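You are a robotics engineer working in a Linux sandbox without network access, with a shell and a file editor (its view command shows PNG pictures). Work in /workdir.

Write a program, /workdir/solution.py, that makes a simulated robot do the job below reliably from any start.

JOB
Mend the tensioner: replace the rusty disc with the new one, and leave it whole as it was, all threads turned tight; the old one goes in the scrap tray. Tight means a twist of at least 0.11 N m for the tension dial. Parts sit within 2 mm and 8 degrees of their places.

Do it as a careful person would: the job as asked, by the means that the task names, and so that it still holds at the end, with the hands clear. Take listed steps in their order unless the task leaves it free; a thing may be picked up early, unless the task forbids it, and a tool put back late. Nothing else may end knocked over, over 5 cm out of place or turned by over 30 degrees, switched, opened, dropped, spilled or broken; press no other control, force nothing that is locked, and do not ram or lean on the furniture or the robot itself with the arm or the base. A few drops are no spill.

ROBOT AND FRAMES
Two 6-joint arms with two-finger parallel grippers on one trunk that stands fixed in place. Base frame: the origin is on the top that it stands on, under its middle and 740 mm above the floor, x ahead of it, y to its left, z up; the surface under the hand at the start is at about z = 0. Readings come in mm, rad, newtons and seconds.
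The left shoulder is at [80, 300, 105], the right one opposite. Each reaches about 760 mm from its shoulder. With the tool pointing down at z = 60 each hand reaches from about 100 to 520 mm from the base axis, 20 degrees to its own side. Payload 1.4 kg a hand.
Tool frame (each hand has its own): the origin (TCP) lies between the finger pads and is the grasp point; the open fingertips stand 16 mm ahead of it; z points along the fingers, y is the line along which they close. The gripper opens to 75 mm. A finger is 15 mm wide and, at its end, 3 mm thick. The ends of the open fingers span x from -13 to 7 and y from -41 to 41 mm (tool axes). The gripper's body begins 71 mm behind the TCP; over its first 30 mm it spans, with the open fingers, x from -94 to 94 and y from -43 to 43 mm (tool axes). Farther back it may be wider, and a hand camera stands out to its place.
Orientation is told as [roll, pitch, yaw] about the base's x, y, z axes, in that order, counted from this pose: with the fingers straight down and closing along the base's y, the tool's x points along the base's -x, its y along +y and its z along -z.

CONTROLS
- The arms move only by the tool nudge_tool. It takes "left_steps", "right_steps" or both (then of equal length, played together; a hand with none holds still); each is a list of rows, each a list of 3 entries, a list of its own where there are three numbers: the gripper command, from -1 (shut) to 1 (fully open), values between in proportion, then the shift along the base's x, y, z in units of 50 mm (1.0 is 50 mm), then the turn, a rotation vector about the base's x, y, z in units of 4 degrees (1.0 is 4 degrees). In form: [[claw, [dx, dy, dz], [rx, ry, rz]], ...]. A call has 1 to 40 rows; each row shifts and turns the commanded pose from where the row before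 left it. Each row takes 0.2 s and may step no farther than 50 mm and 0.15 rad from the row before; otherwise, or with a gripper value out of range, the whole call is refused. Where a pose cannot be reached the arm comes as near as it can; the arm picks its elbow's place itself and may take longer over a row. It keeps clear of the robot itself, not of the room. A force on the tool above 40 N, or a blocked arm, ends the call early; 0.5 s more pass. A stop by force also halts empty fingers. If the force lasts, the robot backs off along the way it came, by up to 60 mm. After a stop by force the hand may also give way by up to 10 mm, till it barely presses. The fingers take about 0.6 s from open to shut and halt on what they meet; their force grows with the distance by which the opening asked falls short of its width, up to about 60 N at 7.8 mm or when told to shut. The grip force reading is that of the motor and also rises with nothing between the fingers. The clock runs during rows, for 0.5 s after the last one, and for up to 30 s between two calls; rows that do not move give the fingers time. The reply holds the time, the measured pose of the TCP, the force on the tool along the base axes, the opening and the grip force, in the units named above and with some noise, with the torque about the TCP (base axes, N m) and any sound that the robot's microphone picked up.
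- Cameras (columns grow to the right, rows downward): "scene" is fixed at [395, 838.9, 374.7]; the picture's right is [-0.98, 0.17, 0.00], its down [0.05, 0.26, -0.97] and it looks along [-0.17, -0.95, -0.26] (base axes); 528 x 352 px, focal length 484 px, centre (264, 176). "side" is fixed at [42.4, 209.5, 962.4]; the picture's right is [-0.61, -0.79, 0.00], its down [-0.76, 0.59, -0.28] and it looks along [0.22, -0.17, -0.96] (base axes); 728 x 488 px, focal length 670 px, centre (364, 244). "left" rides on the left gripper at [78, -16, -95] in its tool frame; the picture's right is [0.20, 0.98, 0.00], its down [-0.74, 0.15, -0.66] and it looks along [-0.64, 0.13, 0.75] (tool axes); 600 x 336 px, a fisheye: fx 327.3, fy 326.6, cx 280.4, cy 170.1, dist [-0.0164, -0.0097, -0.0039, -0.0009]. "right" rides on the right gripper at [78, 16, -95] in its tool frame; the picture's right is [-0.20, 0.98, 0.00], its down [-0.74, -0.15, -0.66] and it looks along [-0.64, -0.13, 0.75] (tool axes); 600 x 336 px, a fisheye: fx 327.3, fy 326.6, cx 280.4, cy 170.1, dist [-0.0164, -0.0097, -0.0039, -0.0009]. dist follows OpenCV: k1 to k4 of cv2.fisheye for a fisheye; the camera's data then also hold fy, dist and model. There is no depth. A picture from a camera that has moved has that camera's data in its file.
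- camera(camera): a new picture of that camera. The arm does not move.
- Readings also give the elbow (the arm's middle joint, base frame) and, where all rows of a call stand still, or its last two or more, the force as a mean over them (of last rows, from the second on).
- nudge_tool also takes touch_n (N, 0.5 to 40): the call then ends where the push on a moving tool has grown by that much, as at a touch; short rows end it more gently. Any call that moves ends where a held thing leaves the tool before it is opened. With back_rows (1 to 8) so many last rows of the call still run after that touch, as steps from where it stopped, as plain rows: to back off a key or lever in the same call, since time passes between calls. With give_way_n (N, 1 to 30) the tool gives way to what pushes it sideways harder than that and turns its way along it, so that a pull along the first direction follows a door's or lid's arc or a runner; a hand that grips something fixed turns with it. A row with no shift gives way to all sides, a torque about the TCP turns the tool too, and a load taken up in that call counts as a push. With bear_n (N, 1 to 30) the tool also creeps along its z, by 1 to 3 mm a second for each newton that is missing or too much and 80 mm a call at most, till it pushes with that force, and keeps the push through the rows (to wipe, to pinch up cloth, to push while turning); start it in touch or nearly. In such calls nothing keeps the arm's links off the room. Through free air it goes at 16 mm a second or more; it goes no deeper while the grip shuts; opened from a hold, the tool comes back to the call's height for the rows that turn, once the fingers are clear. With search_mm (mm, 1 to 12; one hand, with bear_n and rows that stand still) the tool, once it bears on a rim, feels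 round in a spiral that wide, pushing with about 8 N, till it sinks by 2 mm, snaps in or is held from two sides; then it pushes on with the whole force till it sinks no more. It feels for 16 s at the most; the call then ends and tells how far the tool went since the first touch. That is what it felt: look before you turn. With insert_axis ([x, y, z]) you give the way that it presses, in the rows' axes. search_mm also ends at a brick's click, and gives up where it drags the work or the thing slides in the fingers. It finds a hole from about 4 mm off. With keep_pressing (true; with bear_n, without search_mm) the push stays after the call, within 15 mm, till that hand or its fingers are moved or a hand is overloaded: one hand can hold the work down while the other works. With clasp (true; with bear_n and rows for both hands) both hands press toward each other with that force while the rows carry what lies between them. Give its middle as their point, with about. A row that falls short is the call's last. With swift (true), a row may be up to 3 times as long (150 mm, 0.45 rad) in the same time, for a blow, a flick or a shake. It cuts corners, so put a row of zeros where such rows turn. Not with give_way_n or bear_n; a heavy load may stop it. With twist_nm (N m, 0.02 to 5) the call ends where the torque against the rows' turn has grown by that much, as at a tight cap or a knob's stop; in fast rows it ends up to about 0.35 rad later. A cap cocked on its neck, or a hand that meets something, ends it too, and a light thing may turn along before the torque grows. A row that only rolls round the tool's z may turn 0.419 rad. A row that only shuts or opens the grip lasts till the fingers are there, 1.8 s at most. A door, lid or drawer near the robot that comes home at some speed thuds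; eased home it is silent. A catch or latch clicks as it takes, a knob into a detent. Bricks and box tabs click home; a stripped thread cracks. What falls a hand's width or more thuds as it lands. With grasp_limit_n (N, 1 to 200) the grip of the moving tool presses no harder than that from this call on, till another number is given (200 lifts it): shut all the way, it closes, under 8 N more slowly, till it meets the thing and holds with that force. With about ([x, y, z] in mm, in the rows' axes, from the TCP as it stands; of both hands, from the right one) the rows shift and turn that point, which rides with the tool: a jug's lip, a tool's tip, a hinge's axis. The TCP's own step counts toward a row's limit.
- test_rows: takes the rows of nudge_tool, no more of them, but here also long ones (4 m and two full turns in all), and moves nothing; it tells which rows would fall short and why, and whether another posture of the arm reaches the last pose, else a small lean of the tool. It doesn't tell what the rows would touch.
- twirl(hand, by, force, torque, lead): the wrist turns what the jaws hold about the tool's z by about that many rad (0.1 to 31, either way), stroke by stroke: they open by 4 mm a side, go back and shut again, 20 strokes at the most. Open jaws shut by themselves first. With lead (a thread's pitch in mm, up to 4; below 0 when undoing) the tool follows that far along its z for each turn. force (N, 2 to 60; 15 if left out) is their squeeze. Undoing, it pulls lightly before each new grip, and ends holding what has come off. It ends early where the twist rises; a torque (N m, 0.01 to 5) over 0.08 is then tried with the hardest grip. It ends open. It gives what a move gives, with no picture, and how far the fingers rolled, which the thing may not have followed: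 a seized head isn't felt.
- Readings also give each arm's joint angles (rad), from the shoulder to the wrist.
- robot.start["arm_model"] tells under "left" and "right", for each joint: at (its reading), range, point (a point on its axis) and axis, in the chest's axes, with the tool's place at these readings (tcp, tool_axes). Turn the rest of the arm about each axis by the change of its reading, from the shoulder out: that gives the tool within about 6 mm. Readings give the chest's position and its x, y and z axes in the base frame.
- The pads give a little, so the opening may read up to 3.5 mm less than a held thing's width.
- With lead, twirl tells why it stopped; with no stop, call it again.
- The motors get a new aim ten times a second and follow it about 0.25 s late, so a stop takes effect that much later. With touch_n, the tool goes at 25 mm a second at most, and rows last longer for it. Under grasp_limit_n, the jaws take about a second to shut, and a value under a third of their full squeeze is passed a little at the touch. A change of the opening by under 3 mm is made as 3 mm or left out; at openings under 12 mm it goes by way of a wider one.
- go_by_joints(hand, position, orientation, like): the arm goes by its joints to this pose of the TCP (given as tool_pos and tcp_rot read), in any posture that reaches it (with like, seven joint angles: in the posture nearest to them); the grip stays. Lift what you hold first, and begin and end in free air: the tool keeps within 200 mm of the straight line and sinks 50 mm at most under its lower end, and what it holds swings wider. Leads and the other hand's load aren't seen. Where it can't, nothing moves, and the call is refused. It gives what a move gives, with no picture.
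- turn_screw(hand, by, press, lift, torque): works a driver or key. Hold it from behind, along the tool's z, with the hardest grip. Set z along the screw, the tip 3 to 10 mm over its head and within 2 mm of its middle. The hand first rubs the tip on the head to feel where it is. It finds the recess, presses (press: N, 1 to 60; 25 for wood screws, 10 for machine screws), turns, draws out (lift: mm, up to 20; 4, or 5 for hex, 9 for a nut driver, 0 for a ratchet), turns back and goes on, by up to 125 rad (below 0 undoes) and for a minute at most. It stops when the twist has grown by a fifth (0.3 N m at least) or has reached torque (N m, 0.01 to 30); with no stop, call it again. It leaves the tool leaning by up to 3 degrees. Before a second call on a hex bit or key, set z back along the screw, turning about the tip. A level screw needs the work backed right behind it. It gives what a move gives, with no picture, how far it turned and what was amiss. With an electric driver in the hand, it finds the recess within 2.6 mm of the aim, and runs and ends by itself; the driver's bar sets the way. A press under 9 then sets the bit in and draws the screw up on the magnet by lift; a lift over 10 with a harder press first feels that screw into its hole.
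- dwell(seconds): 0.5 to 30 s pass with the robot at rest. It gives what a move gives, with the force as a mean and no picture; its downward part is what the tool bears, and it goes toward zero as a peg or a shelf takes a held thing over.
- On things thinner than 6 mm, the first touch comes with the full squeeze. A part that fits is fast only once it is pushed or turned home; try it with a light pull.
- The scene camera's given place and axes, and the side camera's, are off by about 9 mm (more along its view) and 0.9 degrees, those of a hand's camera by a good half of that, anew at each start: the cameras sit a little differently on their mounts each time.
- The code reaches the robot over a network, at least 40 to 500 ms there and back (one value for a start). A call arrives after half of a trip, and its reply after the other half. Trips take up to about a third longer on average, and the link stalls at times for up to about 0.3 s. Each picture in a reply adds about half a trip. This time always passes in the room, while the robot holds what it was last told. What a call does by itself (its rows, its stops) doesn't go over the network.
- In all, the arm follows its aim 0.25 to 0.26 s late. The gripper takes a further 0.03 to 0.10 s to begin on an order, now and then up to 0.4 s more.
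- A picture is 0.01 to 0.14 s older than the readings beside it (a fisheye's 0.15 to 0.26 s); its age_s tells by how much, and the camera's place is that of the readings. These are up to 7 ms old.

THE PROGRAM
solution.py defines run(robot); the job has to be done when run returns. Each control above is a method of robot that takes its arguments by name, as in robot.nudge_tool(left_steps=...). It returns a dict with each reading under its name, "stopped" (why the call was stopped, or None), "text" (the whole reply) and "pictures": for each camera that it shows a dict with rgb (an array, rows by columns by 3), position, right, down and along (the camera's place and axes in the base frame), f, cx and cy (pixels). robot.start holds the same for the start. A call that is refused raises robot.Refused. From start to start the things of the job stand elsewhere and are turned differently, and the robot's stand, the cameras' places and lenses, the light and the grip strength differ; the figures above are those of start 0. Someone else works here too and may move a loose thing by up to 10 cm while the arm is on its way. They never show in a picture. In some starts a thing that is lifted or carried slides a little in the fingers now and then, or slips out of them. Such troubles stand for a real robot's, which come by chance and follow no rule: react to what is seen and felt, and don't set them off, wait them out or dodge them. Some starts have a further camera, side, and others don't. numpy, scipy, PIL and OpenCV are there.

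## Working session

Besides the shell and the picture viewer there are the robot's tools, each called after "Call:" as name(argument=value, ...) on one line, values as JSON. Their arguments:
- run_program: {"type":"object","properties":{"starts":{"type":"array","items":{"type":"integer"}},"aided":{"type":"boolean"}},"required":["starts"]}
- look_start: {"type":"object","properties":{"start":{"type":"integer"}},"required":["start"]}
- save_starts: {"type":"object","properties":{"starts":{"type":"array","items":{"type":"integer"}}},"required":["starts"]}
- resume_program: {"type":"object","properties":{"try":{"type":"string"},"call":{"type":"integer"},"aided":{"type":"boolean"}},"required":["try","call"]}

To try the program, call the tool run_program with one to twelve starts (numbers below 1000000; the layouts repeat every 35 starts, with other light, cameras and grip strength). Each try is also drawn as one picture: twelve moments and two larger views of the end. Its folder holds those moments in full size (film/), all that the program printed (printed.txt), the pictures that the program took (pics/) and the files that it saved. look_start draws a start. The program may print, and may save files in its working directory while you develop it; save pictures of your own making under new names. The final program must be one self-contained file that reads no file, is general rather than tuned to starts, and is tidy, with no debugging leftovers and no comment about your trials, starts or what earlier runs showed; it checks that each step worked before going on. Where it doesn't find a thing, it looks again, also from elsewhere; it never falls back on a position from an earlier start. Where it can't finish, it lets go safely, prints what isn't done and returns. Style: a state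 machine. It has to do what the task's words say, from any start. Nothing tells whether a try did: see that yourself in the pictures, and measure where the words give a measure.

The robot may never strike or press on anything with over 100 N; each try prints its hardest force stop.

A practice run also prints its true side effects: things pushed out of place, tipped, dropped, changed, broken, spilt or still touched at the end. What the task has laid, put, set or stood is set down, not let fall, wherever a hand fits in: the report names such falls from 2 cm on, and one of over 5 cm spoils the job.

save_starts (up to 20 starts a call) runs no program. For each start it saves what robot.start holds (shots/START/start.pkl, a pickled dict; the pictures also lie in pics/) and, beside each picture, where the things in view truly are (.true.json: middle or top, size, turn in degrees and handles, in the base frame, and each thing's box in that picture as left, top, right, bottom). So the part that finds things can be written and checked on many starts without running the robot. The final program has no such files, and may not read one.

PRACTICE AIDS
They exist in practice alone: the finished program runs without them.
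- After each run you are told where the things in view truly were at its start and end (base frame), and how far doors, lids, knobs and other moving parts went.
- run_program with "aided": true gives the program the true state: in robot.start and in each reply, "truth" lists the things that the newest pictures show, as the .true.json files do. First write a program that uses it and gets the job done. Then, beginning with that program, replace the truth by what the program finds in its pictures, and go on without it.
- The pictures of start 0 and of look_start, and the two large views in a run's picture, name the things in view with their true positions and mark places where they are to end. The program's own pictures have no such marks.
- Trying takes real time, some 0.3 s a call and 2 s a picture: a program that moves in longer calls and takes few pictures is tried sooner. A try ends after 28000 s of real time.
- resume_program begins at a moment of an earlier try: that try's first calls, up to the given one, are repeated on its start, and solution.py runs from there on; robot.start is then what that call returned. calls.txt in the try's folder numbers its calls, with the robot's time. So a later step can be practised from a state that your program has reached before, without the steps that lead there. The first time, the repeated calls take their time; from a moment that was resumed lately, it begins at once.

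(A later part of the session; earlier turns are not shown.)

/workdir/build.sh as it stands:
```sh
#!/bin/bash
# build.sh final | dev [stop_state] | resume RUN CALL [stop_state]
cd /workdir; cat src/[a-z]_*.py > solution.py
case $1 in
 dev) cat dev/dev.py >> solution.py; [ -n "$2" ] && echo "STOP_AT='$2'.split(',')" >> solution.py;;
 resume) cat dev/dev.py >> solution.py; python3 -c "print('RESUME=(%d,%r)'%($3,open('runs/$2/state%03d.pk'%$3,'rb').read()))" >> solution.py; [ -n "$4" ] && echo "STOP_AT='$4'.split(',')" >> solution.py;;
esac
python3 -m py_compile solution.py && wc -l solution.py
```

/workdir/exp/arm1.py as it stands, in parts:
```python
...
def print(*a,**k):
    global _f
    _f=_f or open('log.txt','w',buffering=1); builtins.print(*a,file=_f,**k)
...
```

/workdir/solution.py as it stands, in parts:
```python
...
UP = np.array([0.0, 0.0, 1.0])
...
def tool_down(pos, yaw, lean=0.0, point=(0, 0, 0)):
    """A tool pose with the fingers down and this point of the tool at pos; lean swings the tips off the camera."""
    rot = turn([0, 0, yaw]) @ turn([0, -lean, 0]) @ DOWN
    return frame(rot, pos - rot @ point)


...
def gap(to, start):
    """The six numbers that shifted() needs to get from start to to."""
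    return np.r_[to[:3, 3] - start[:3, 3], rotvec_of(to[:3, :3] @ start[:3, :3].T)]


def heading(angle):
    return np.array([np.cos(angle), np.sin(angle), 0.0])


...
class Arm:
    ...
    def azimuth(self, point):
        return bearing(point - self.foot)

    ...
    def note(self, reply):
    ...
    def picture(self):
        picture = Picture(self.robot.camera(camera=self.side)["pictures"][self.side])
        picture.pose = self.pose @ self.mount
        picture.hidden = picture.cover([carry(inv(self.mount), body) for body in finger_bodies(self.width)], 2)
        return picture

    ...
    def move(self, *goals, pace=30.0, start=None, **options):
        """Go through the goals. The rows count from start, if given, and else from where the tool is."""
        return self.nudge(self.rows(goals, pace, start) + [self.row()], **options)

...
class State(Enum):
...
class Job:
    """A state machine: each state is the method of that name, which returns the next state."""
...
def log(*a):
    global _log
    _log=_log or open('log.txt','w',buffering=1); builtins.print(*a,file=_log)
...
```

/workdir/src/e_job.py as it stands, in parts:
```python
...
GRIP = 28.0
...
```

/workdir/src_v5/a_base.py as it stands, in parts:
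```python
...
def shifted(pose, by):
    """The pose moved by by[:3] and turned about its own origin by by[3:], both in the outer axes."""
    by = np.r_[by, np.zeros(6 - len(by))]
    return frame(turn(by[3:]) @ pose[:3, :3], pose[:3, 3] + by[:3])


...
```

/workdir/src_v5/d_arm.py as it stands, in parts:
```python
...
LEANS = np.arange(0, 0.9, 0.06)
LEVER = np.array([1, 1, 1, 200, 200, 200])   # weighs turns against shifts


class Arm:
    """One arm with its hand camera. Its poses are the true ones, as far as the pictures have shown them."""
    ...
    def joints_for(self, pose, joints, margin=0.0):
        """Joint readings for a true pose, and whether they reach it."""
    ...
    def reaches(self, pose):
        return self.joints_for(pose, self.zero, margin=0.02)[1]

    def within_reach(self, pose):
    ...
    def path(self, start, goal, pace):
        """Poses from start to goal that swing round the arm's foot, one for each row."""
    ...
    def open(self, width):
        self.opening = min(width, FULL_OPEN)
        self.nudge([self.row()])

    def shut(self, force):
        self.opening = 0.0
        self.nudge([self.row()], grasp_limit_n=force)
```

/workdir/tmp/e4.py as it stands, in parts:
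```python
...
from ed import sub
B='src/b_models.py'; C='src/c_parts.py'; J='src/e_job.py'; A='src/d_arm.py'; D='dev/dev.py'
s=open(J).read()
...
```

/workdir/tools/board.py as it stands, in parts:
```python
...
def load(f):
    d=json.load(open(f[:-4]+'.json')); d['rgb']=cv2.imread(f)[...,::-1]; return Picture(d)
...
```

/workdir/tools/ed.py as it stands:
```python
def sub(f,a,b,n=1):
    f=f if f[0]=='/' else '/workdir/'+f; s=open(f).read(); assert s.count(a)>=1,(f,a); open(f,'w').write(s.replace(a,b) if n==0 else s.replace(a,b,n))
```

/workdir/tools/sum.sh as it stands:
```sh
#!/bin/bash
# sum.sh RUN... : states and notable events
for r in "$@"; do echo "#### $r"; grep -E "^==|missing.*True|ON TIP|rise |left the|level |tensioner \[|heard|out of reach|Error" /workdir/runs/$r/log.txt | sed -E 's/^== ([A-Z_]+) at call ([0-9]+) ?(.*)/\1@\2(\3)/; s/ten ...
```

View /workdir/tmp/b.png

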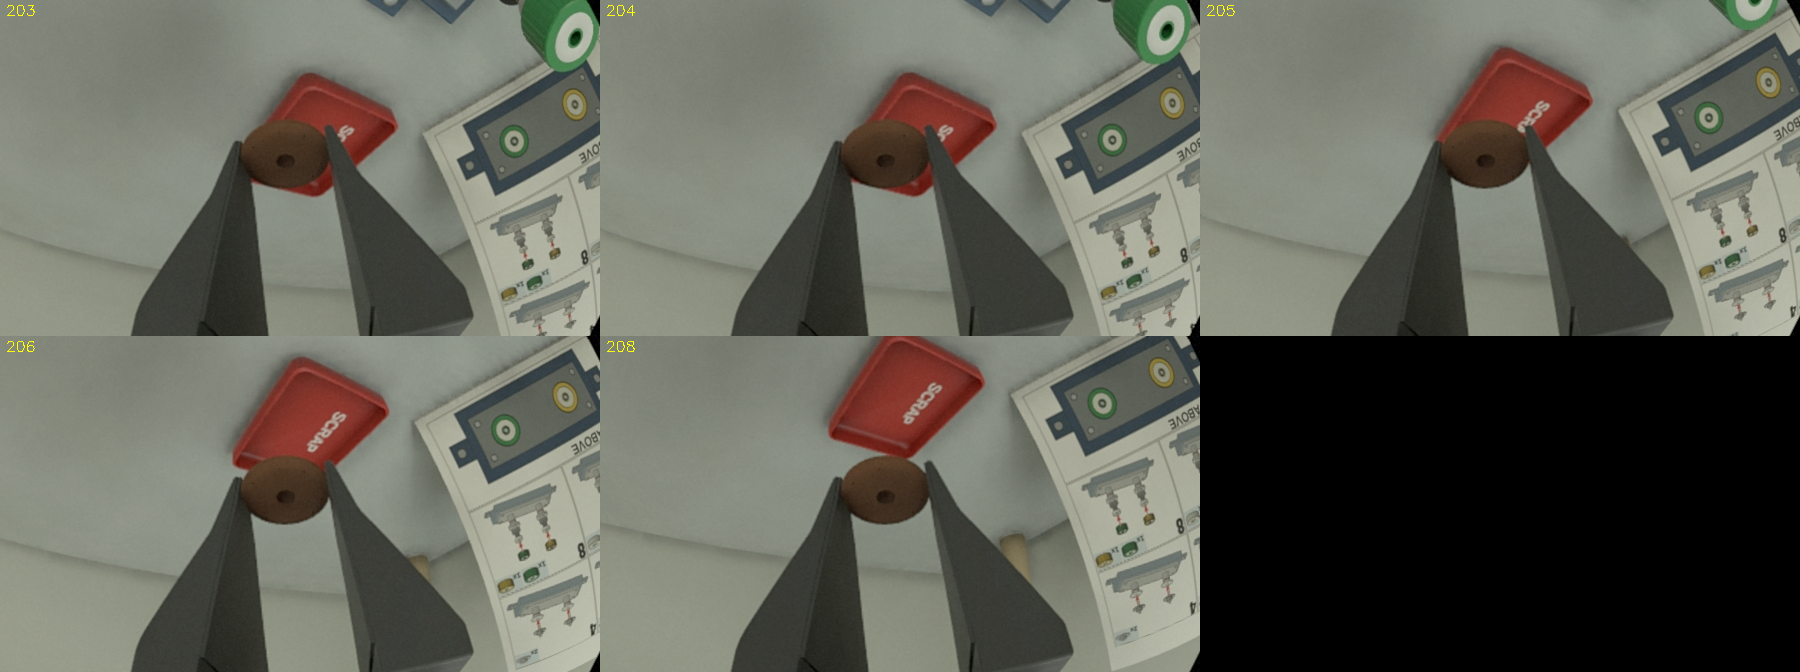

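```bash
cd /workdir && ./build.sh resume 047_start81 200 && cat >> solution.py <<'E'
def _scrap(s):
    arm=s.arm; az=arm.azimuth(np.array([576,-357,0.]))-0.1
    def shift(a,b):
        g=[cv2.cvtColor((np.clip(p.rgb,0,1.5)*160).astype(np.uint8),cv2.COLOR_RGB2GRAY) for p in (a,b)]
        m=np.full(g[0].shape,255,np.uint8); m[110:,120:490]=0
        pts=cv2.goodFeaturesToTrack(g[0],80,0.02,6,mask=m)
        q,ok,_=cv2.calcOpticalFlowPyrLK(g[0],g[1],pts,None,winSize=(31,31),maxLevel=4)
        return np.median((q-pts)[ok[:,0]>0,0],0)
    arm.move(tool_down(arm.foot+380*heading(az)+150*UP,az,0.3)); s.robot.dwell(seconds=4)
    for r,z,lean,pace in ((440,70,0.3,30),(380,150,0.3,30),(470,70,0.3,30),(380,150,0.3,30),(490,70,0.36,30),(380,150,0.3,30),(490,70,0.55,30),(380,150,0.3,30),(490,70,0.36,10),(380,150,0.3,10),(300,150,0.0,30),(370,140,0.06,30),(250,60,0.0,30)):
        e0=np.degrees(arm.joints[2]); goal=tool_down(arm.foot+r*heading(az)+z*UP,az,lean)
        arm.move(goal,pace=pace); miss=gap(arm.pose,goal)
        a=arm.picture(); arm.note(s.robot.dwell(seconds=2)); b=arm.picture(); arm.note(s.robot.dwell(seconds=3)); c=arm.picture()
        log('EXP',r,z,lean,pace,'elbow',round(e0),'->',round(np.degrees(arm.joints[2])),'miss',miss[:3].round(),np.degrees(miss[3:]).round(),'drift px',shift(a,b).round(1),shift(b,c).round(1))
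    return State.DONE
Job.scrap=_scrap
E
```

```text
1730 solution.py
```

Call:
resume_program(try="047_start81", call=200, aided=true)

```text
start 81: the program ran to its end; ended at 472 s after 81 calls; force stops 0; side effects: tension worn is still touched; picture: runs/049_start81/film.png
truly, at the start (base frame, mm): 
truly, at the end (base frame, mm): 
Not done: the rusty disc is not in the scrap tray; the stack is not built up with the new disc; the dial has not been turned tight.
```

```bash
cd /workdir && grep -E "EXP|Error|Trace" runs/049_start81/log.txt; for r in runs/045_*; do echo -n "$(basename $r):$(grep -c '== SCRAP' $r/log.txt) "; done
```

```text
EXP 440 70 0.3 30 elbow 72 -> 65 miss [-0.  0. -1.] [0. 1. 0.] drift px [0.  0.1] [0.  0.1]
EXP 380 150 0.3 30 elbow 65 -> 71 miss [ 2.  1. -2.] [-0. -0.  0.] drift px [-0. -0.] [-0. -0.]
EXP 470 70 0.3 30 elbow 71 -> 53 miss [-3. -2.  3.] [ 0. -0. -0.] drift px [0.2 0.1] [0.2 0.1]
EXP 380 150 0.3 30 elbow 53 -> 70 miss [ 4. -2.  0.] [-0. -0. -0.] drift px [0.1 0.1] [0.1 0.1]
EXP 490 70 0.36 30 elbow 70 -> 50 miss [-4. -0.  2.] [-0.  0.  0.] drift px [-0.   0.2] [-0.1  0.2]
EXP 380 150 0.3 30 elbow 50 -> 70 miss [ 5. -1. -2.] [-0. -0.  0.] drift px [-0.2  1.1] [0.1 0. ]
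EXP 490 70 0.55 30 elbow 70 -> 73 miss [-3.  1.  1.] [ 0.  1. -0.] drift px [-0.1 -0.1] [-0.2 -0.1]
EXP 380 150 0.3 30 elbow 73 -> 72 miss [ 2.  2. -5.] [ 0.  0. -0.] drift px [-0.  -0.2] [-0.1 -0.2]
EXP 490 70 0.36 10 elbow 72 -> 51 miss [-4. -1.  4.] [-0. -0.  0.] drift px [ 0.1 -0. ] [ 0.1 -0. ]
EXP 380 150 0.3 10 elbow 51 -> 71 miss [ 3. -1. -5.] [-0.  0. -0.] drift px [-0.  -0.1] [ 0.  -0.1]
EXP 300 150 0.0 30 elbow 71 -> 75 miss [ 6. -1. -0.] [-0. -2.  0.] drift px [ 0.1 -0.1] [ 0.1 -0.1]
EXP 370 140 0.06 30 elbow 75 -> 53 miss [17. -6.  2.] [-1. -4.  0.] drift px [0.1 0. ] [0.1 0. ]
EXP 250 60 0.0 30 elbow 53 -> 106 miss [2. 1. 0.] [ 0.  0. -0.] drift px [0. 0.] [0. 0.]
045_start102:1 045_start103:1 045_start70:1 045_start71:1 045_start72:1 045_start73:1 045_start74:1 045_start75:1 045_start76:1 045_start77:1 045_start78:1 045_start79:1 
```

```bash
cd /workdir && python3 - <<'E'
import pickle,glob,numpy as np,collections,os
seen={}
for r in sorted(glob.glob('runs/0[34]*_start*')):
    st=int(r.split('start')[1]); fs=glob.glob(r+'/[0-9]*.pkl')
    if len(fs)<80 or st%35 in seen: continue
    m=collections.defaultdict(lambda:999)
    for f in fs:
        try: d=pickle.load(open(f,'rb'))
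        except Exception as e: continue
        m[d['state']]=min(m[d['state']],round(np.degrees(d['joints'][2])))
    seen[st%35]=(os.path.basename(r),{k:v for k,v in m.items() if v<52})
for k in sorted(seen): print(k,*seen[k])
E
```

```text
0 037_start0 {}
1 037_start1 {'SCRAP': 26}
2 030_start2 {}
3 030_start3 {}
4 040_start4 {'SEARCH': 42, 'SCRAP': 26}
5 030_start5 {}
6 037_start6 {'SEARCH': 46, 'SCRAP': 43}
7 032_start7 {}
8 030_start8 {'SCRAP': 27}
9 030_start9 {}
10 030_start10 {}
11 030_start11 {'SCRAP': 15}
12 034_start47 {'SCRAP': 21}
13 032_start13 {}
14 040_start14 {'SEARCH': 46, 'SCRAP': 28, 'INSPECT': 45}
15 040_start15 {'SCRAP': 41}
16 032_start16 {}
17 040_start17 {'SEARCH': 43}
18 032_start18 {}
19 032_start19 {}
20 034_start55 {'SCRAP': 45}
21 034_start56 {'SCRAP': 32}
22 034_start57 {'SCRAP': 37}
23 032_start23 {}
24 034_start59 {'SCRAP': 35}
25 034_start60 {'SCRAP': 26}
26 034_start61 {}
27 034_start62 {}
28 034_start63 {}
29 032_start29 {}
30 034_start65 {}
31 034_start66 {'SCRAP': 31}
32 034_start67 {}
33 037_start68 {}
```

```bash
cd /workdir && python3 - <<'E'
import sys; sys.path.insert(0,'tools')
from ed import sub
sub('src/d_arm.py','''LEVER = np.array([1, 1, 1, 200, 200, 200])   # weighs turns against shifts
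''','''LEVER = np.array([1, 1, 1, 200, 200, 200])   # weighs turns against shifts
ELBOW = 2
LEAST_BEND = 0.75    # with a straighter elbow the hand does not keep to its readings
''')
sub('src/d_arm.py','''        return self.joints_for(pose, self.zero, margin=0.02)[1]
''','''        joints, reached = self.joints_for(pose, self.zero, margin=0.02)
        return reached and joints[ELBOW] > LEAST_BEND
''')
E
cat > exp/unscrew_slip.py <<'E'

# practice only: lose the dial in an unscrew stroke (the stroke's number depends on the start)
_take=Job.take_hold; _n=[0]
def _taking(s,part,place,lean):
    ok=_take(s,part,place,lean)
    if ok and s._state=='UNSCREW':
        _n[0]+=1
        if _n[0] in SLIP_AT:
            s.arm.open(part.width+6); s.arm.opening=0.0
            s.arm.move(shifted(s.arm.pose,14*UP),pace=14); s.arm.shut(GRIP); log('    FORCED SLIP at stroke',_n[0],s.arm.width)
            raise Slipped
    return ok
Job.take_hold=_taking
E
grep -c "" runs/047_start81/log.txt; grep -E "^==" runs/047_start81/log.txt | head -6; sh tools/lg.sh 047_start81 20 85 | grep -c "gl="; python3 - <<'E'
import pickle
d=pickle.load(open('/workdir/shots/0/start.pkl','rb')); print(d['arm_model']['left']['range'], d['arm_model']['right']['range'])
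E
```

```text
570
== SURVEY at call 0 
== CALIBRATE at call 3 
== UNSCREW at call 19 
== PARK at call 78 tension dial
== TAKE_OFF at call 86 
== PARK at call 104 spring collar
10
[[-2.58309, 3.01942], [-1.53589, 2.05949], [0.0, 0.0], [0.03491, 3.05433], [-1.53589, 1.53589], [0.03491, 3.10669], [-2.05949, 2.05949]] [[-2.58309, 3.01942], [-1.53589, 2.05949], [0.0, 0.0], [0.03491, 3.05433], [-1.53589, 1.53589], [0.03491, 3.10669], [-2.05949, 2.05949]]
```

```bash
cd /workdir && ./build.sh resume 047_start81 19 take_off && cat exp/unscrew_slip.py >> solution.py && echo "SLIP_AT=(3,10)" >> solution.py
```

```text
1734 solution.py
```

Call:
resume_program(try="047_start81", call=19, aided=true)

```text
start 81: the program ran to its end; ended at 267 s after 127 calls; force stops 0; side effects: none; picture: runs/050_start81/film.png
truly, at the start (base frame, mm): 
truly, at the end (base frame, mm): 
Not done: the rusty disc is not in the scrap tray; the stack is not built up with the new disc; the dial has not been turned tight.
```

```bash
cd /workdir && tools/sum.sh 050_start81; grep -E "FORCED|END" runs/050_start81/log.txt | cut -c1-600
```

```text
#### 050_start81
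UNSCREW@19 RECOVER@44(dial) UNSCREW@62 RECOVER@109(dial) UNSCREW@120 PARK@137(dial) TAKE_OFF@145 
    FORCED SLIP at stroke 3 31.1
    FORCED SLIP at stroke 10 30.9
END right []
```

```bash
cd /workdir && ./build.sh dev
```

```text
1732 solution.py
```

Call:
run_program(starts=[106,109,113,116,117,119,120,126,127,129,130,136])

```text
start 106: the program ran to its end; ended at 702 s after 407 calls; force stops 0; side effects: none; picture: runs/051_start106/film.png
truly, at the start (base frame, mm): 
truly, at the end (base frame, mm): 
The tensioner is mended.

start 109: the program ran to its end; ended at 665 s after 442 calls; force stops 0; side effects: none; picture: runs/051_start109/film.png
truly, at the start (base frame, mm): 
truly, at the end (base frame, mm): felt washer middle [275.0, 162.0, 44.0], turned -90.0 degrees; new disc middle [275.0, 162.0, 51.0], turned 150.0 degrees; disc middle [275.0, 162.0, 61.0], turned -90.0 degrees; release collar middle [275.0, 162.0, 70.0], turned -90.0 degrees; tension spring middle [275.0, 162.0, 82.0], turned -89.0 degrees; spring collar middle [275.0, 162.0, 94.0], turned -89.0 degrees; felt washer middle [275.0, 78.0, 44.0], turned -90.0 degrees; disc middle [275.0, 78.0, 51.0], turned -90.0 degrees; disc middle [275.0, 78.0, 61.0], turned -90.0 degrees; release collar middle [275.0, 78.0, 70.0], turned -90.0 degrees; tension spring middle [275.0, 78.0, 82.0], turned -90.0 degrees; spring collar middle [275.0, 78.0, 94.0], turned -90.0 degrees; tension dial middle [275.0, 162.0, 106.0], turned -24.0 degrees; tension dial middle [275.0, 78.0, 106.0], turned -90.0 degrees; rusty disc middle [307.0, -112.0, 9.0], turned -117.0 degrees; scrap tray top [305.0, -110.0, 4.0], turned -90.0 degrees
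The tensioner is mended.

start 113: the program ran to its end; ended at 828 s after 521 calls; force stops 0; side effects: none; picture: runs/051_start113/film.png
truly, at the start (base frame, mm): 
truly, at the end (base frame, mm): 
The tensioner is mended.

start 116: the program ran to its end; ended at 669 s after 455 calls; force stops 0; side effects: none; picture: runs/051_start116/film.png
truly, at the start (base frame, mm): 
truly, at the end (base frame, mm): 
The tensioner is mended.

start 117: the program ran to its end; ended at 753 s after 463 calls; force stops 0; side effects: none; picture: runs/051_start117/film.png
truly, at the start (base frame, mm): new disc middle [258.0, 353.0, 13.0], turned -91.0 degrees; disc middle [275.0, 162.0, 61.0], turned -90.0 degrees; release collar middle [275.0, 162.0, 70.0], turned -90.0 degrees; disc middle [275.0, 78.0, 51.0], turned -90.0 degrees; disc middle [275.0, 78.0, 61.0], turned -90.0 degrees; release collar middle [275.0, 78.0, 70.0], turned -90.0 degrees; tension spring middle [275.0, 78.0, 82.0], turned -90.0 degrees; spring collar middle [275.0, 78.0, 94.0], turned -90.0 degrees; tension dial middle [275.0, 162.0, 106.0], turned -90.0 degrees; tension dial middle [275.0, 78.0, 106.0], turned -90.0 degrees; rusty disc middle [275.0, 162.0, 51.0], turned -90.0 degrees; scrap tray top [305.0, -110.0, 4.0], turned -90.0 degrees; leaflet middle [545.0, 82.0, 133.0], turned -74.0 degrees; spares rest middle [258.0, 353.0, 8.0], turned -91.0 degrees; scrap tray middle [305.0, -110.0, 10.0], turned -90.0 degrees; thread cone middle [650.0, -375.0, 57.0], turned -20.0 degrees
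truly, at the end (base frame, mm): new disc middle [274.0, 162.0, 51.0], turned 137.0 degrees; disc middle [274.0, 162.0, 61.0], turned -133.0 degrees; release collar middle [275.0, 162.0, 70.0], turned -90.0 degrees; tension spring middle [275.0, 163.0, 82.0], turned -83.0 degrees; spring collar middle [275.0, 162.0, 94.0], turned -89.0 degrees; felt washer middle [275.0, 78.0, 44.0], turned -90.0 degrees; disc middle [275.0, 78.0, 51.0], turned -90.0 degrees; disc middle [275.0, 78.0, 61.0], turned -90.0 degrees; release collar middle [275.0, 78.0, 70.0], turned -90.0 degrees; tension spring middle [275.0, 78.0, 82.0], turned -90.0 degrees; spring collar middle [275.0, 78.0, 94.0], turned -90.0 degrees; tension dial middle [275.0, 162.0, 106.0], turned -23.0 degrees; tension dial middle [275.0, 78.0, 106.0], turned -90.0 degrees; rusty disc middle [304.0, -109.0, 9.0], turned -155.0 degrees; scrap tray top [305.0, -110.0, 4.0], turned -90.0 degrees; spares rest middle [258.0, 353.0, 8.0], turned -91.0 degrees
The tensioner is mended.

start 119: the program ran to its end; ended at 648 s after 437 calls; force stops 0; side effects: none; picture: runs/051_start119/film.png
truly, at the start (base frame, mm): 
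truly, at the end (base frame, mm): 
The tensioner is mended.

start 120: the program ran to its end; ended at 631 s after 421 calls; force stops 0; side effects: none; picture: runs/051_start120/film.png
truly, at the start (base frame, mm): 
truly, at the end (base frame, mm): felt washer middle [275.0, 212.0, 44.0], turned -98.0 degrees; new disc middle [275.0, 212.0, 51.0], turned -165.0 degrees; disc middle [275.0, 212.0, 61.0], turned -99.0 degrees; release collar middle [275.0, 212.0, 70.0], turned -91.0 degrees; tension spring middle [275.0, 212.0, 82.0], turned -91.0 degrees; spring collar middle [275.0, 212.0, 94.0], turned -92.0 degrees; felt washer middle [275.0, 128.0, 44.0], turned -90.0 degrees; disc middle [275.0, 128.0, 51.0], turned -90.0 degrees; disc middle [275.0, 128.0, 61.0], turned -90.0 degrees; release collar middle [275.0, 128.0, 70.0], turned -90.0 degrees; tension spring middle [275.0, 128.0, 82.0], turned -90.0 degrees; spring collar middle [275.0, 128.0, 94.0], turned -90.0 degrees; tension dial middle [275.0, 212.0, 106.0], turned -27.0 degrees; tension dial middle [275.0, 128.0, 106.0], turned -90.0 degrees; rusty disc middle [307.0, -61.0, 9.0], turned -171.0 degrees; scrap tray top [305.0, -60.0, 4.0], turned -90.0 degrees
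The tensioner is mended.

start 126: the program ran to its end; ended at 690 s after 468 calls; force stops 0; side effects: none; picture: runs/051_start126/film.png
truly, at the start (base frame, mm): felt washer middle [292.0, -115.0, 44.0], turned -45.0 degrees; new disc middle [191.0, 21.0, 13.0], turned -72.0 degrees; disc middle [292.0, -115.0, 61.0], turned -45.0 degrees; release collar middle [292.0, -115.0, 70.0], turned -45.0 degrees; disc middle [351.0, -175.0, 51.0], turned -45.0 degrees; disc middle [351.0, -175.0, 61.0], turned -45.0 degrees; release collar middle [351.0, -175.0, 70.0], turned -45.0 degrees; tension spring middle [351.0, -175.0, 82.0], turned -45.0 degrees; spring collar middle [351.0, -175.0, 94.0], turned -45.0 degrees; tension dial middle [292.0, -115.0, 106.0], turned -45.0 degrees; tension dial middle [351.0, -175.0, 106.0], turned -45.0 degrees; rusty disc middle [292.0, -115.0, 51.0], turned -45.0 degrees; scrap tray top [506.0, -286.0, 4.0], turned -45.0 degrees; scrap tray middle [506.0, -286.0, 10.0], turned -45.0 degrees; leaflet middle [502.0, -22.0, 133.0], turned -44.0 degrees; spares rest middle [191.0, 21.0, 8.0], turned -72.0 degrees
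truly, at the end (base frame, mm): felt washer middle [292.0, -115.0, 44.0], turned -54.0 degrees; new disc middle [292.0, -116.0, 51.0], turned -141.0 degrees; disc middle [292.0, -116.0, 61.0], turned -54.0 degrees; release collar middle [292.0, -116.0, 70.0], turned -44.0 degrees; tension spring middle [292.0, -116.0, 82.0], turned -44.0 degrees; spring collar middle [292.0, -116.0, 94.0], turned -44.0 degrees; felt washer middle [351.0, -175.0, 44.0], turned -45.0 degrees; disc middle [351.0, -175.0, 51.0], turned -45.0 degrees; disc middle [351.0, -175.0, 61.0], turned -45.0 degrees; release collar middle [351.0, -175.0, 70.0], turned -45.0 degrees; tension spring middle [351.0, -175.0, 82.0], turned -45.0 degrees; spring collar middle [351.0, -175.0, 94.0], turned -45.0 degrees; tension dial middle [292.0, -115.0, 106.0], turned 16.0 degrees; tension dial middle [351.0, -175.0, 106.0], turned -45.0 degrees; rusty disc middle [510.0, -286.0, 9.0], turned -152.0 degrees; scrap tray top [506.0, -286.0, 4.0], turned -45.0 degrees
The tensioner is mended.

start 127: the program ran to its end; ended at 739 s after 405 calls; force stops 0; side effects: none; picture: runs/051_start127/film.png
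truly, at the start (base frame, mm): felt washer middle [275.0, 212.0, 44.0], turned -90.0 degrees; new disc middle [303.0, 336.0, 13.0], turned -55.0 degrees; disc middle [275.0, 212.0, 61.0], turned -90.0 degrees; release collar middle [275.0, 212.0, 70.0], turned -90.0 degrees; tension spring middle [275.0, 212.0, 82.0], turned -90.0 degrees; spring collar middle [275.0, 212.0, 94.0], turned -90.0 degrees; felt washer middle [275.0, 128.0, 44.0], turned -90.0 degrees; disc middle [275.0, 128.0, 51.0], turned -90.0 degrees; disc middle [275.0, 128.0, 61.0], turned -90.0 degrees; release collar middle [275.0, 128.0, 70.0], turned -90.0 degrees; tension spring middle [275.0, 128.0, 82.0], turned -90.0 degrees; spring collar middle [275.0, 128.0, 94.0], turned -90.0 degrees; tension dial middle [275.0, 212.0, 106.0], turned -90.0 degrees; tension dial middle [275.0, 128.0, 106.0], turned -90.0 degrees; rusty disc middle [275.0, 212.0, 51.0], turned -90.0 degrees; scrap tray top [305.0, -60.0, 4.0], turned -90.0 degrees
truly, at the end (base frame, mm): felt washer middle [275.0, 212.0, 44.0], turned -92.0 degrees; new disc middle [275.0, 212.0, 51.0], turned -147.0 degrees; disc middle [275.0, 212.0, 61.0], turned -110.0 degrees; release collar middle [275.0, 212.0, 70.0], turned -92.0 degrees; tension spring middle [275.0, 212.0, 82.0], turned -92.0 degrees; spring collar middle [275.0, 212.0, 94.0], turned -90.0 degrees; felt washer middle [275.0, 128.0, 44.0], turned -90.0 degrees; disc middle [275.0, 128.0, 51.0], turned -90.0 degrees; disc middle [275.0, 128.0, 61.0], turned -90.0 degrees; release collar middle [275.0, 128.0, 70.0], turned -90.0 degrees; tension spring middle [275.0, 128.0, 82.0], turned -90.0 degrees; spring collar middle [275.0, 128.0, 94.0], turned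 -90.0 degrees; tension dial middle [275.0, 212.0, 106.0], turned -24.0 degrees; tension dial middle [275.0, 128.0, 106.0], turned -90.0 degrees; rusty disc middle [306.0, -61.0, 9.0], turned -163.0 degrees; scrap tray top [305.0, -60.0, 4.0], turned -90.0 degrees
The tensioner is mended.

start 129: the program ran to its end; ended at 679 s after 428 calls; force stops 0; side effects: none; picture: runs/051_start129/film.png
truly, at the start (base frame, mm): felt washer middle [275.0, 162.0, 44.0], turned -90.0 degrees; new disc middle [251.0, 302.0, 13.0], turned -125.0 degrees; disc middle [275.0, 162.0, 61.0], turned -90.0 degrees; release collar middle [275.0, 162.0, 70.0], turned -90.0 degrees; tension spring middle [275.0, 162.0, 82.0], turned -90.0 degrees; spring collar middle [275.0, 162.0, 94.0], turned -90.0 degrees; disc middle [275.0, 78.0, 51.0], turned -90.0 degrees; disc middle [275.0, 78.0, 61.0], turned -90.0 degrees; release collar middle [275.0, 78.0, 70.0], turned -90.0 degrees; tension spring middle [275.0, 78.0, 82.0], turned -90.0 degrees; spring collar middle [275.0, 78.0, 94.0], turned -90.0 degrees; tension dial middle [275.0, 162.0, 106.0], turned -90.0 degrees; tension dial middle [275.0, 78.0, 106.0], turned -90.0 degrees; rusty disc middle [275.0, 162.0, 51.0], turned -90.0 degrees; scrap tray top [305.0, -110.0, 4.0], turned -90.0 degrees; spares rest middle [251.0, 302.0, 8.0], turned -125.0 degrees
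truly, at the end (base frame, mm): felt washer middle [275.0, 162.0, 44.0], turned -89.0 degrees; new disc middle [275.0, 162.0, 51.0], turned 141.0 degrees; disc middle [275.0, 162.0, 61.0], turned -121.0 degrees; release collar middle [275.0, 162.0, 70.0], turned -89.0 degrees; tension spring middle [274.0, 162.0, 82.0], turned -90.0 degrees; spring collar middle [275.0, 163.0, 94.0], turned -89.0 degrees; felt washer middle [275.0, 78.0, 44.0], turned -90.0 degrees; disc middle [275.0, 78.0, 51.0], turned -90.0 degrees; disc middle [275.0, 78.0, 61.0], turned -90.0 degrees; release collar middle [275.0, 78.0, 70.0], turned -90.0 degrees; tension spring middle [275.0, 78.0, 82.0], turned -90.0 degrees; spring collar middle [275.0, 78.0, 94.0], turned -90.0 degrees; tension dial middle [275.0, 162.0, 106.0], turned -26.0 degrees; tension dial middle [275.0, 78.0, 106.0], turned -90.0 degrees; rusty disc middle [305.0, -109.0, 9.0], turned -116.0 degrees; scrap tray top [305.0, -110.0, 4.0], turned -90.0 degrees
The tensioner is mended.

start 130: the program ran to its end; ended at 651 s after 441 calls; force stops 0; side effects: none; picture: runs/051_start130/film.png
truly, at the start (base frame, mm): felt washer middle [275.0, 162.0, 44.0], turned -90.0 degrees; new disc middle [290.0, 315.0, 13.0], turned -117.0 degrees; disc middle [275.0, 162.0, 61.0], turned -90.0 degrees; release collar middle [275.0, 162.0, 70.0], turned -90.0 degrees; tension spring middle [275.0, 162.0, 82.0], turned -90.0 degrees; spring collar middle [275.0, 162.0, 94.0], turned -90.0 degrees; disc middle [275.0, 78.0, 51.0], turned -90.0 degrees; disc middle [275.0, 78.0, 61.0], turned -90.0 degrees; release collar middle [275.0, 78.0, 70.0], turned -90.0 degrees; tension spring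 middle [275.0, 78.0, 82.0], turned -90.0 degrees; spring collar middle [275.0, 78.0, 94.0], turned -90.0 degrees; tension dial middle [275.0, 162.0, 106.0], turned -90.0 degrees; tension dial middle [275.0, 78.0, 106.0], turned -90.0 degrees; rusty disc middle [275.0, 162.0, 51.0], turned -90.0 degrees; scrap tray top [305.0, -110.0, 4.0], turned -90.0 degrees; spares rest middle [290.0, 315.0, 8.0], turned -117.0 degrees
truly, at the end (base frame, mm): felt washer middle [275.0, 162.0, 44.0], turned -90.0 degrees; new disc middle [275.0, 162.0, 51.0], turned 126.0 degrees; disc middle [275.0, 162.0, 61.0], turned -70.0 degrees; release collar middle [275.0, 162.0, 70.0], turned -89.0 degrees; tension spring middle [275.0, 162.0, 82.0], turned -90.0 degrees; spring collar middle [275.0, 162.0, 94.0], turned -89.0 degrees; felt washer middle [275.0, 78.0, 44.0], turned -90.0 degrees; disc middle [275.0, 78.0, 51.0], turned -90.0 degrees; disc middle [275.0, 78.0, 61.0], turned -90.0 degrees; release collar middle [275.0, 78.0, 70.0], turned -90.0 degrees; tension spring middle [275.0, 78.0, 82.0], turned -90.0 degrees; spring collar middle [275.0, 78.0, 94.0], turned -90.0 degrees; tension dial middle [275.0, 162.0, 106.0], turned -27.0 degrees; tension dial middle [275.0, 78.0, 106.0], turned -90.0 degrees; rusty disc middle [306.0, -111.0, 9.0], turned -118.0 degrees; scrap tray top [305.0, -110.0, 4.0], turned -90.0 degrees
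The tensioner is mended.

start 136: the program ran to its end; ended at 687 s after 454 calls; force stops 0; side effects: none; picture: runs/051_start136/film.png
truly, at the start (base frame, mm): 
truly, at the end (base frame, mm): felt washer middle [275.0, 162.0, 44.0], turned -90.0 degrees; new disc middle [275.0, 162.0, 51.0], turned -82.0 degrees; disc middle [275.0, 162.0, 61.0], turned -89.0 degrees; release collar middle [275.0, 162.0, 70.0], turned -107.0 degrees; tension spring middle [275.0, 162.0, 82.0], turned -89.0 degrees; spring collar middle [274.0, 162.0, 94.0], turned -89.0 degrees; felt washer middle [275.0, 78.0, 44.0], turned -90.0 degrees; disc middle [275.0, 78.0, 51.0], turned -90.0 degrees; disc middle [275.0, 78.0, 61.0], turned -90.0 degrees; release collar middle [275.0, 78.0, 70.0], turned -90.0 degrees; tension spring middle [275.0, 78.0, 82.0], turned -90.0 degrees; spring collar middle [275.0, 78.0, 94.0], turned -90.0 degrees; tension dial middle [275.0, 162.0, 106.0], turned -27.0 degrees; tension dial middle [275.0, 78.0, 106.0], turned -90.0 degrees; rusty disc middle [307.0, -112.0, 9.0], turned -120.0 degrees; scrap tray top [305.0, -110.0, 4.0], turned -90.0 degrees
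The tensioner is mended.
```

```bash
cd /workdir && for r in runs/051_*; do echo "$(basename $r): scrap $(grep -c '== SCRAP' $r/log.txt) recover $(grep -c '== RECOVER' $r/log.txt) shake $(grep -c '== SHAKE' $r/log.txt) search $(grep -c '== SEARCH' $r/log.txt) ontip $(grep -c 'ON TIP' $r/log.txt) reach $(grep -c 'out of reach' $r/log.txt) screw $(grep -c '== SCREW_ON' $r/log.txt) | $(grep 'twist_nm=0.28' $r/log.txt | sed -E 's/.*Tz ([-0-9.]+).*twist_nm=0.28 (.{0,60}).*/\1/' | tr '\n' ' ')"; done; tools/sum.sh 051_start113 051_start117; cat tools/ends.py; ls runs/051_start106/film | tail -8
```

```text
051_start106: scrap 1 recover 0 shake 0 search 1 ontip 0 reach 0 screw 1 | 0.01 -0.03 
051_start109: scrap 1 recover 0 shake 0 search 1 ontip 3 reach 0 screw 1 | 0.04 0.01 
051_start113: scrap 1 recover 1 shake 0 search 3 ontip 3 reach 0 screw 1 | -0.04 -0.03 
051_start116: scrap 1 recover 0 shake 0 search 1 ontip 2 reach 0 screw 1 | 0.07 0.07 
051_start117: scrap 1 recover 0 shake 4 search 1 ontip 0 reach 0 screw 1 | -0.01 -0.01 
051_start119: scrap 1 recover 0 shake 0 search 2 ontip 0 reach 0 screw 1 | 0.04 0.03 
051_start120: scrap 1 recover 0 shake 1 search 1 ontip 1 reach 0 screw 1 | 0.08 0.02 
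051_start126: scrap 1 recover 0 shake 1 search 1 ontip 1 reach 0 screw 1 | 0.01 0.01 
051_start127: scrap 1 recover 0 shake 0 search 1 ontip 0 reach 0 screw 1 | 0.08 0.06 
051_start129: scrap 1 recover 0 shake 1 search 1 ontip 0 reach 0 screw 1 | -0.02 0.01 
051_start130: scrap 1 recover 0 shake 0 search 1 ontip 2 reach 0 screw 1 | 0.0 0.01 
051_start136: scrap 1 recover 0 shake 0 search 1 ontip 2 reach 0 screw 1 | 0.01 -0.04 
#### 051_start113
SURVEY@0 CALIBRATE@5 lean 0.0 UNSCREW@21 PARK@78(dial) TAKE_OFF@86 PARK@97(spring collar) #101 w3.2 row 6 (left hand): the held thing left the tool; the commanded p RECOVER@101(spring collar) SEARCH@103(spring collar) TAKE_OFF@109 PARK@120(spring) TAKE_OFF@128 PARK@141(release collar) TAKE_OFF@149 PARK@167(upper disc) TAKE_OFF@175 SCRAP@190(rusty disc) SEARCH@201(new disc) PICK@204(new disc) level 8.1 /8.03 PUT_ON@219(new disc) PICK@229(upper disc) level 1.14 /0.83 SEARCH@248(upper disc) PICK@251(upper disc) level 1.16 /0.89 PUT_ON@266(upper disc) PICK@282(release collar) level -0.1 /-0.15 PUT_ON@299(release collar) PICK@307(spring) level 0.4 /-0.3 PUT_ON@324(spring) PICK@336(spring collar) level 4.58 /0.36 PUT_ON@348(spring collar) ON TIP 110.31 [ 1.12 -0.24 19.55] PARK@390(spring collar) PICK@398(spring collar) level 1.42 /4.64 PUT_ON@415(spring collar) ON TIP 107.06 [ 1.77 -0.33 16.23] ON TIP 111.05 [-0.18 0.04 19.28] PICK@437(dial) level 0.83 /0.35 PUT_ON@452(dial) SCREW_ON@461 rise 3.96 56 1.0 rise 0.31 56 1.0 TIGHTEN@508 rise 0.47 56 1.0 RETREAT@515 
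#### 051_start117
SURVEY@0 CALIBRATE@2 lean 0.0 UNSCREW@18 PARK@75(dial) TAKE_OFF@83 PARK@96(spring collar) TAKE_OFF@104 PARK@117(spring) TAKE_OFF@125 PARK@140(release collar) TAKE_OFF@148 missing rusty disc True 15 0.0 SHAKE_OFF@158(upper disc) TAKE_OFF@160 missing rusty disc True 15 0.0 SHAKE_OFF@170(upper disc) TAKE_OFF@172 missing rusty disc True 15 0.0 SHAKE_OFF@182(upper disc) TAKE_OFF@184 missing rusty disc True 16 0.0 SHAKE_OFF@198(upper disc) TAKE_OFF@200 PARK@211(upper disc) TAKE_OFF@219 SCRAP@236(rusty disc) SEARCH@247(new disc) PICK@250(new disc) level 7.41 /7.17 PUT_ON@265(new disc) PICK@273(upper disc) level -0.53 /-0.94 PUT_ON@292(upper disc) PICK@300(release collar) level 0.42 /-0.7 PUT_ON@317(release collar) PICK@327(spring) level -0.42 /-0.77 PUT_ON@342(spring) PICK@352(spring collar) level 2.95 /3.39 PUT_ON@369(spring collar) PICK@379(dial) level 1.06 /0.18 PUT_ON@394(dial) SCREW_ON@403 rise 3.82 56 1.0 rise 0.23 56 1.0 TIGHTEN@450 rise 0.13 56 1.0 RETREAT@457 
# ends.py out RUN... : first and last fixed-camera pictures and the last hand picture
import sys,glob,cv2,numpy as np
rows=[]
for r in sys.argv[2:]:
    P=sorted(glob.glob(f'/workdir/runs/{r}/pics/*.png')); pick=lambda k:[p for p in P if p.endswith(k+'.png')]
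    hand=max((pick('left'),pick('right')),key=len)
    fs=pick('side')[:1]+pick('side')[-1:]+pick('scene')[-1:]+hand[-2:-1]
    ims=[cv2.imread(f) for f in fs]; ims=[cv2.resize((255*(i/255.)**0.8).astype(np.uint8),(int(i.shape[1]*290/i.shape[0]),290)) for i in ims]
    row=np.hstack(ims); cv2.putText(row,r,(5,15),0,0.5,(0,255,255),1); rows.append(row)
w=max(r.shape[1] for r in rows); cv2.imwrite(sys.argv[1],np.vstack([cv2.copyMakeBorder(r,0,0,0,w-r.shape[1],0) for r in rows]))
04_132s.png
05_170s.png
06_236s.png
07_294s.png
08_367s.png
09_456s.png
10_632s.png
11_702s.png
```

```bash
cd /workdir && python3 tools/ends.py tmp/a.png 051_start106 051_start113 051_start116 051_start119 && python3 -c "
import cv2; print(cv2.imread('/workdir/tmp/a.png').shape)"
```

```text
(1160, 1816, 3)
```

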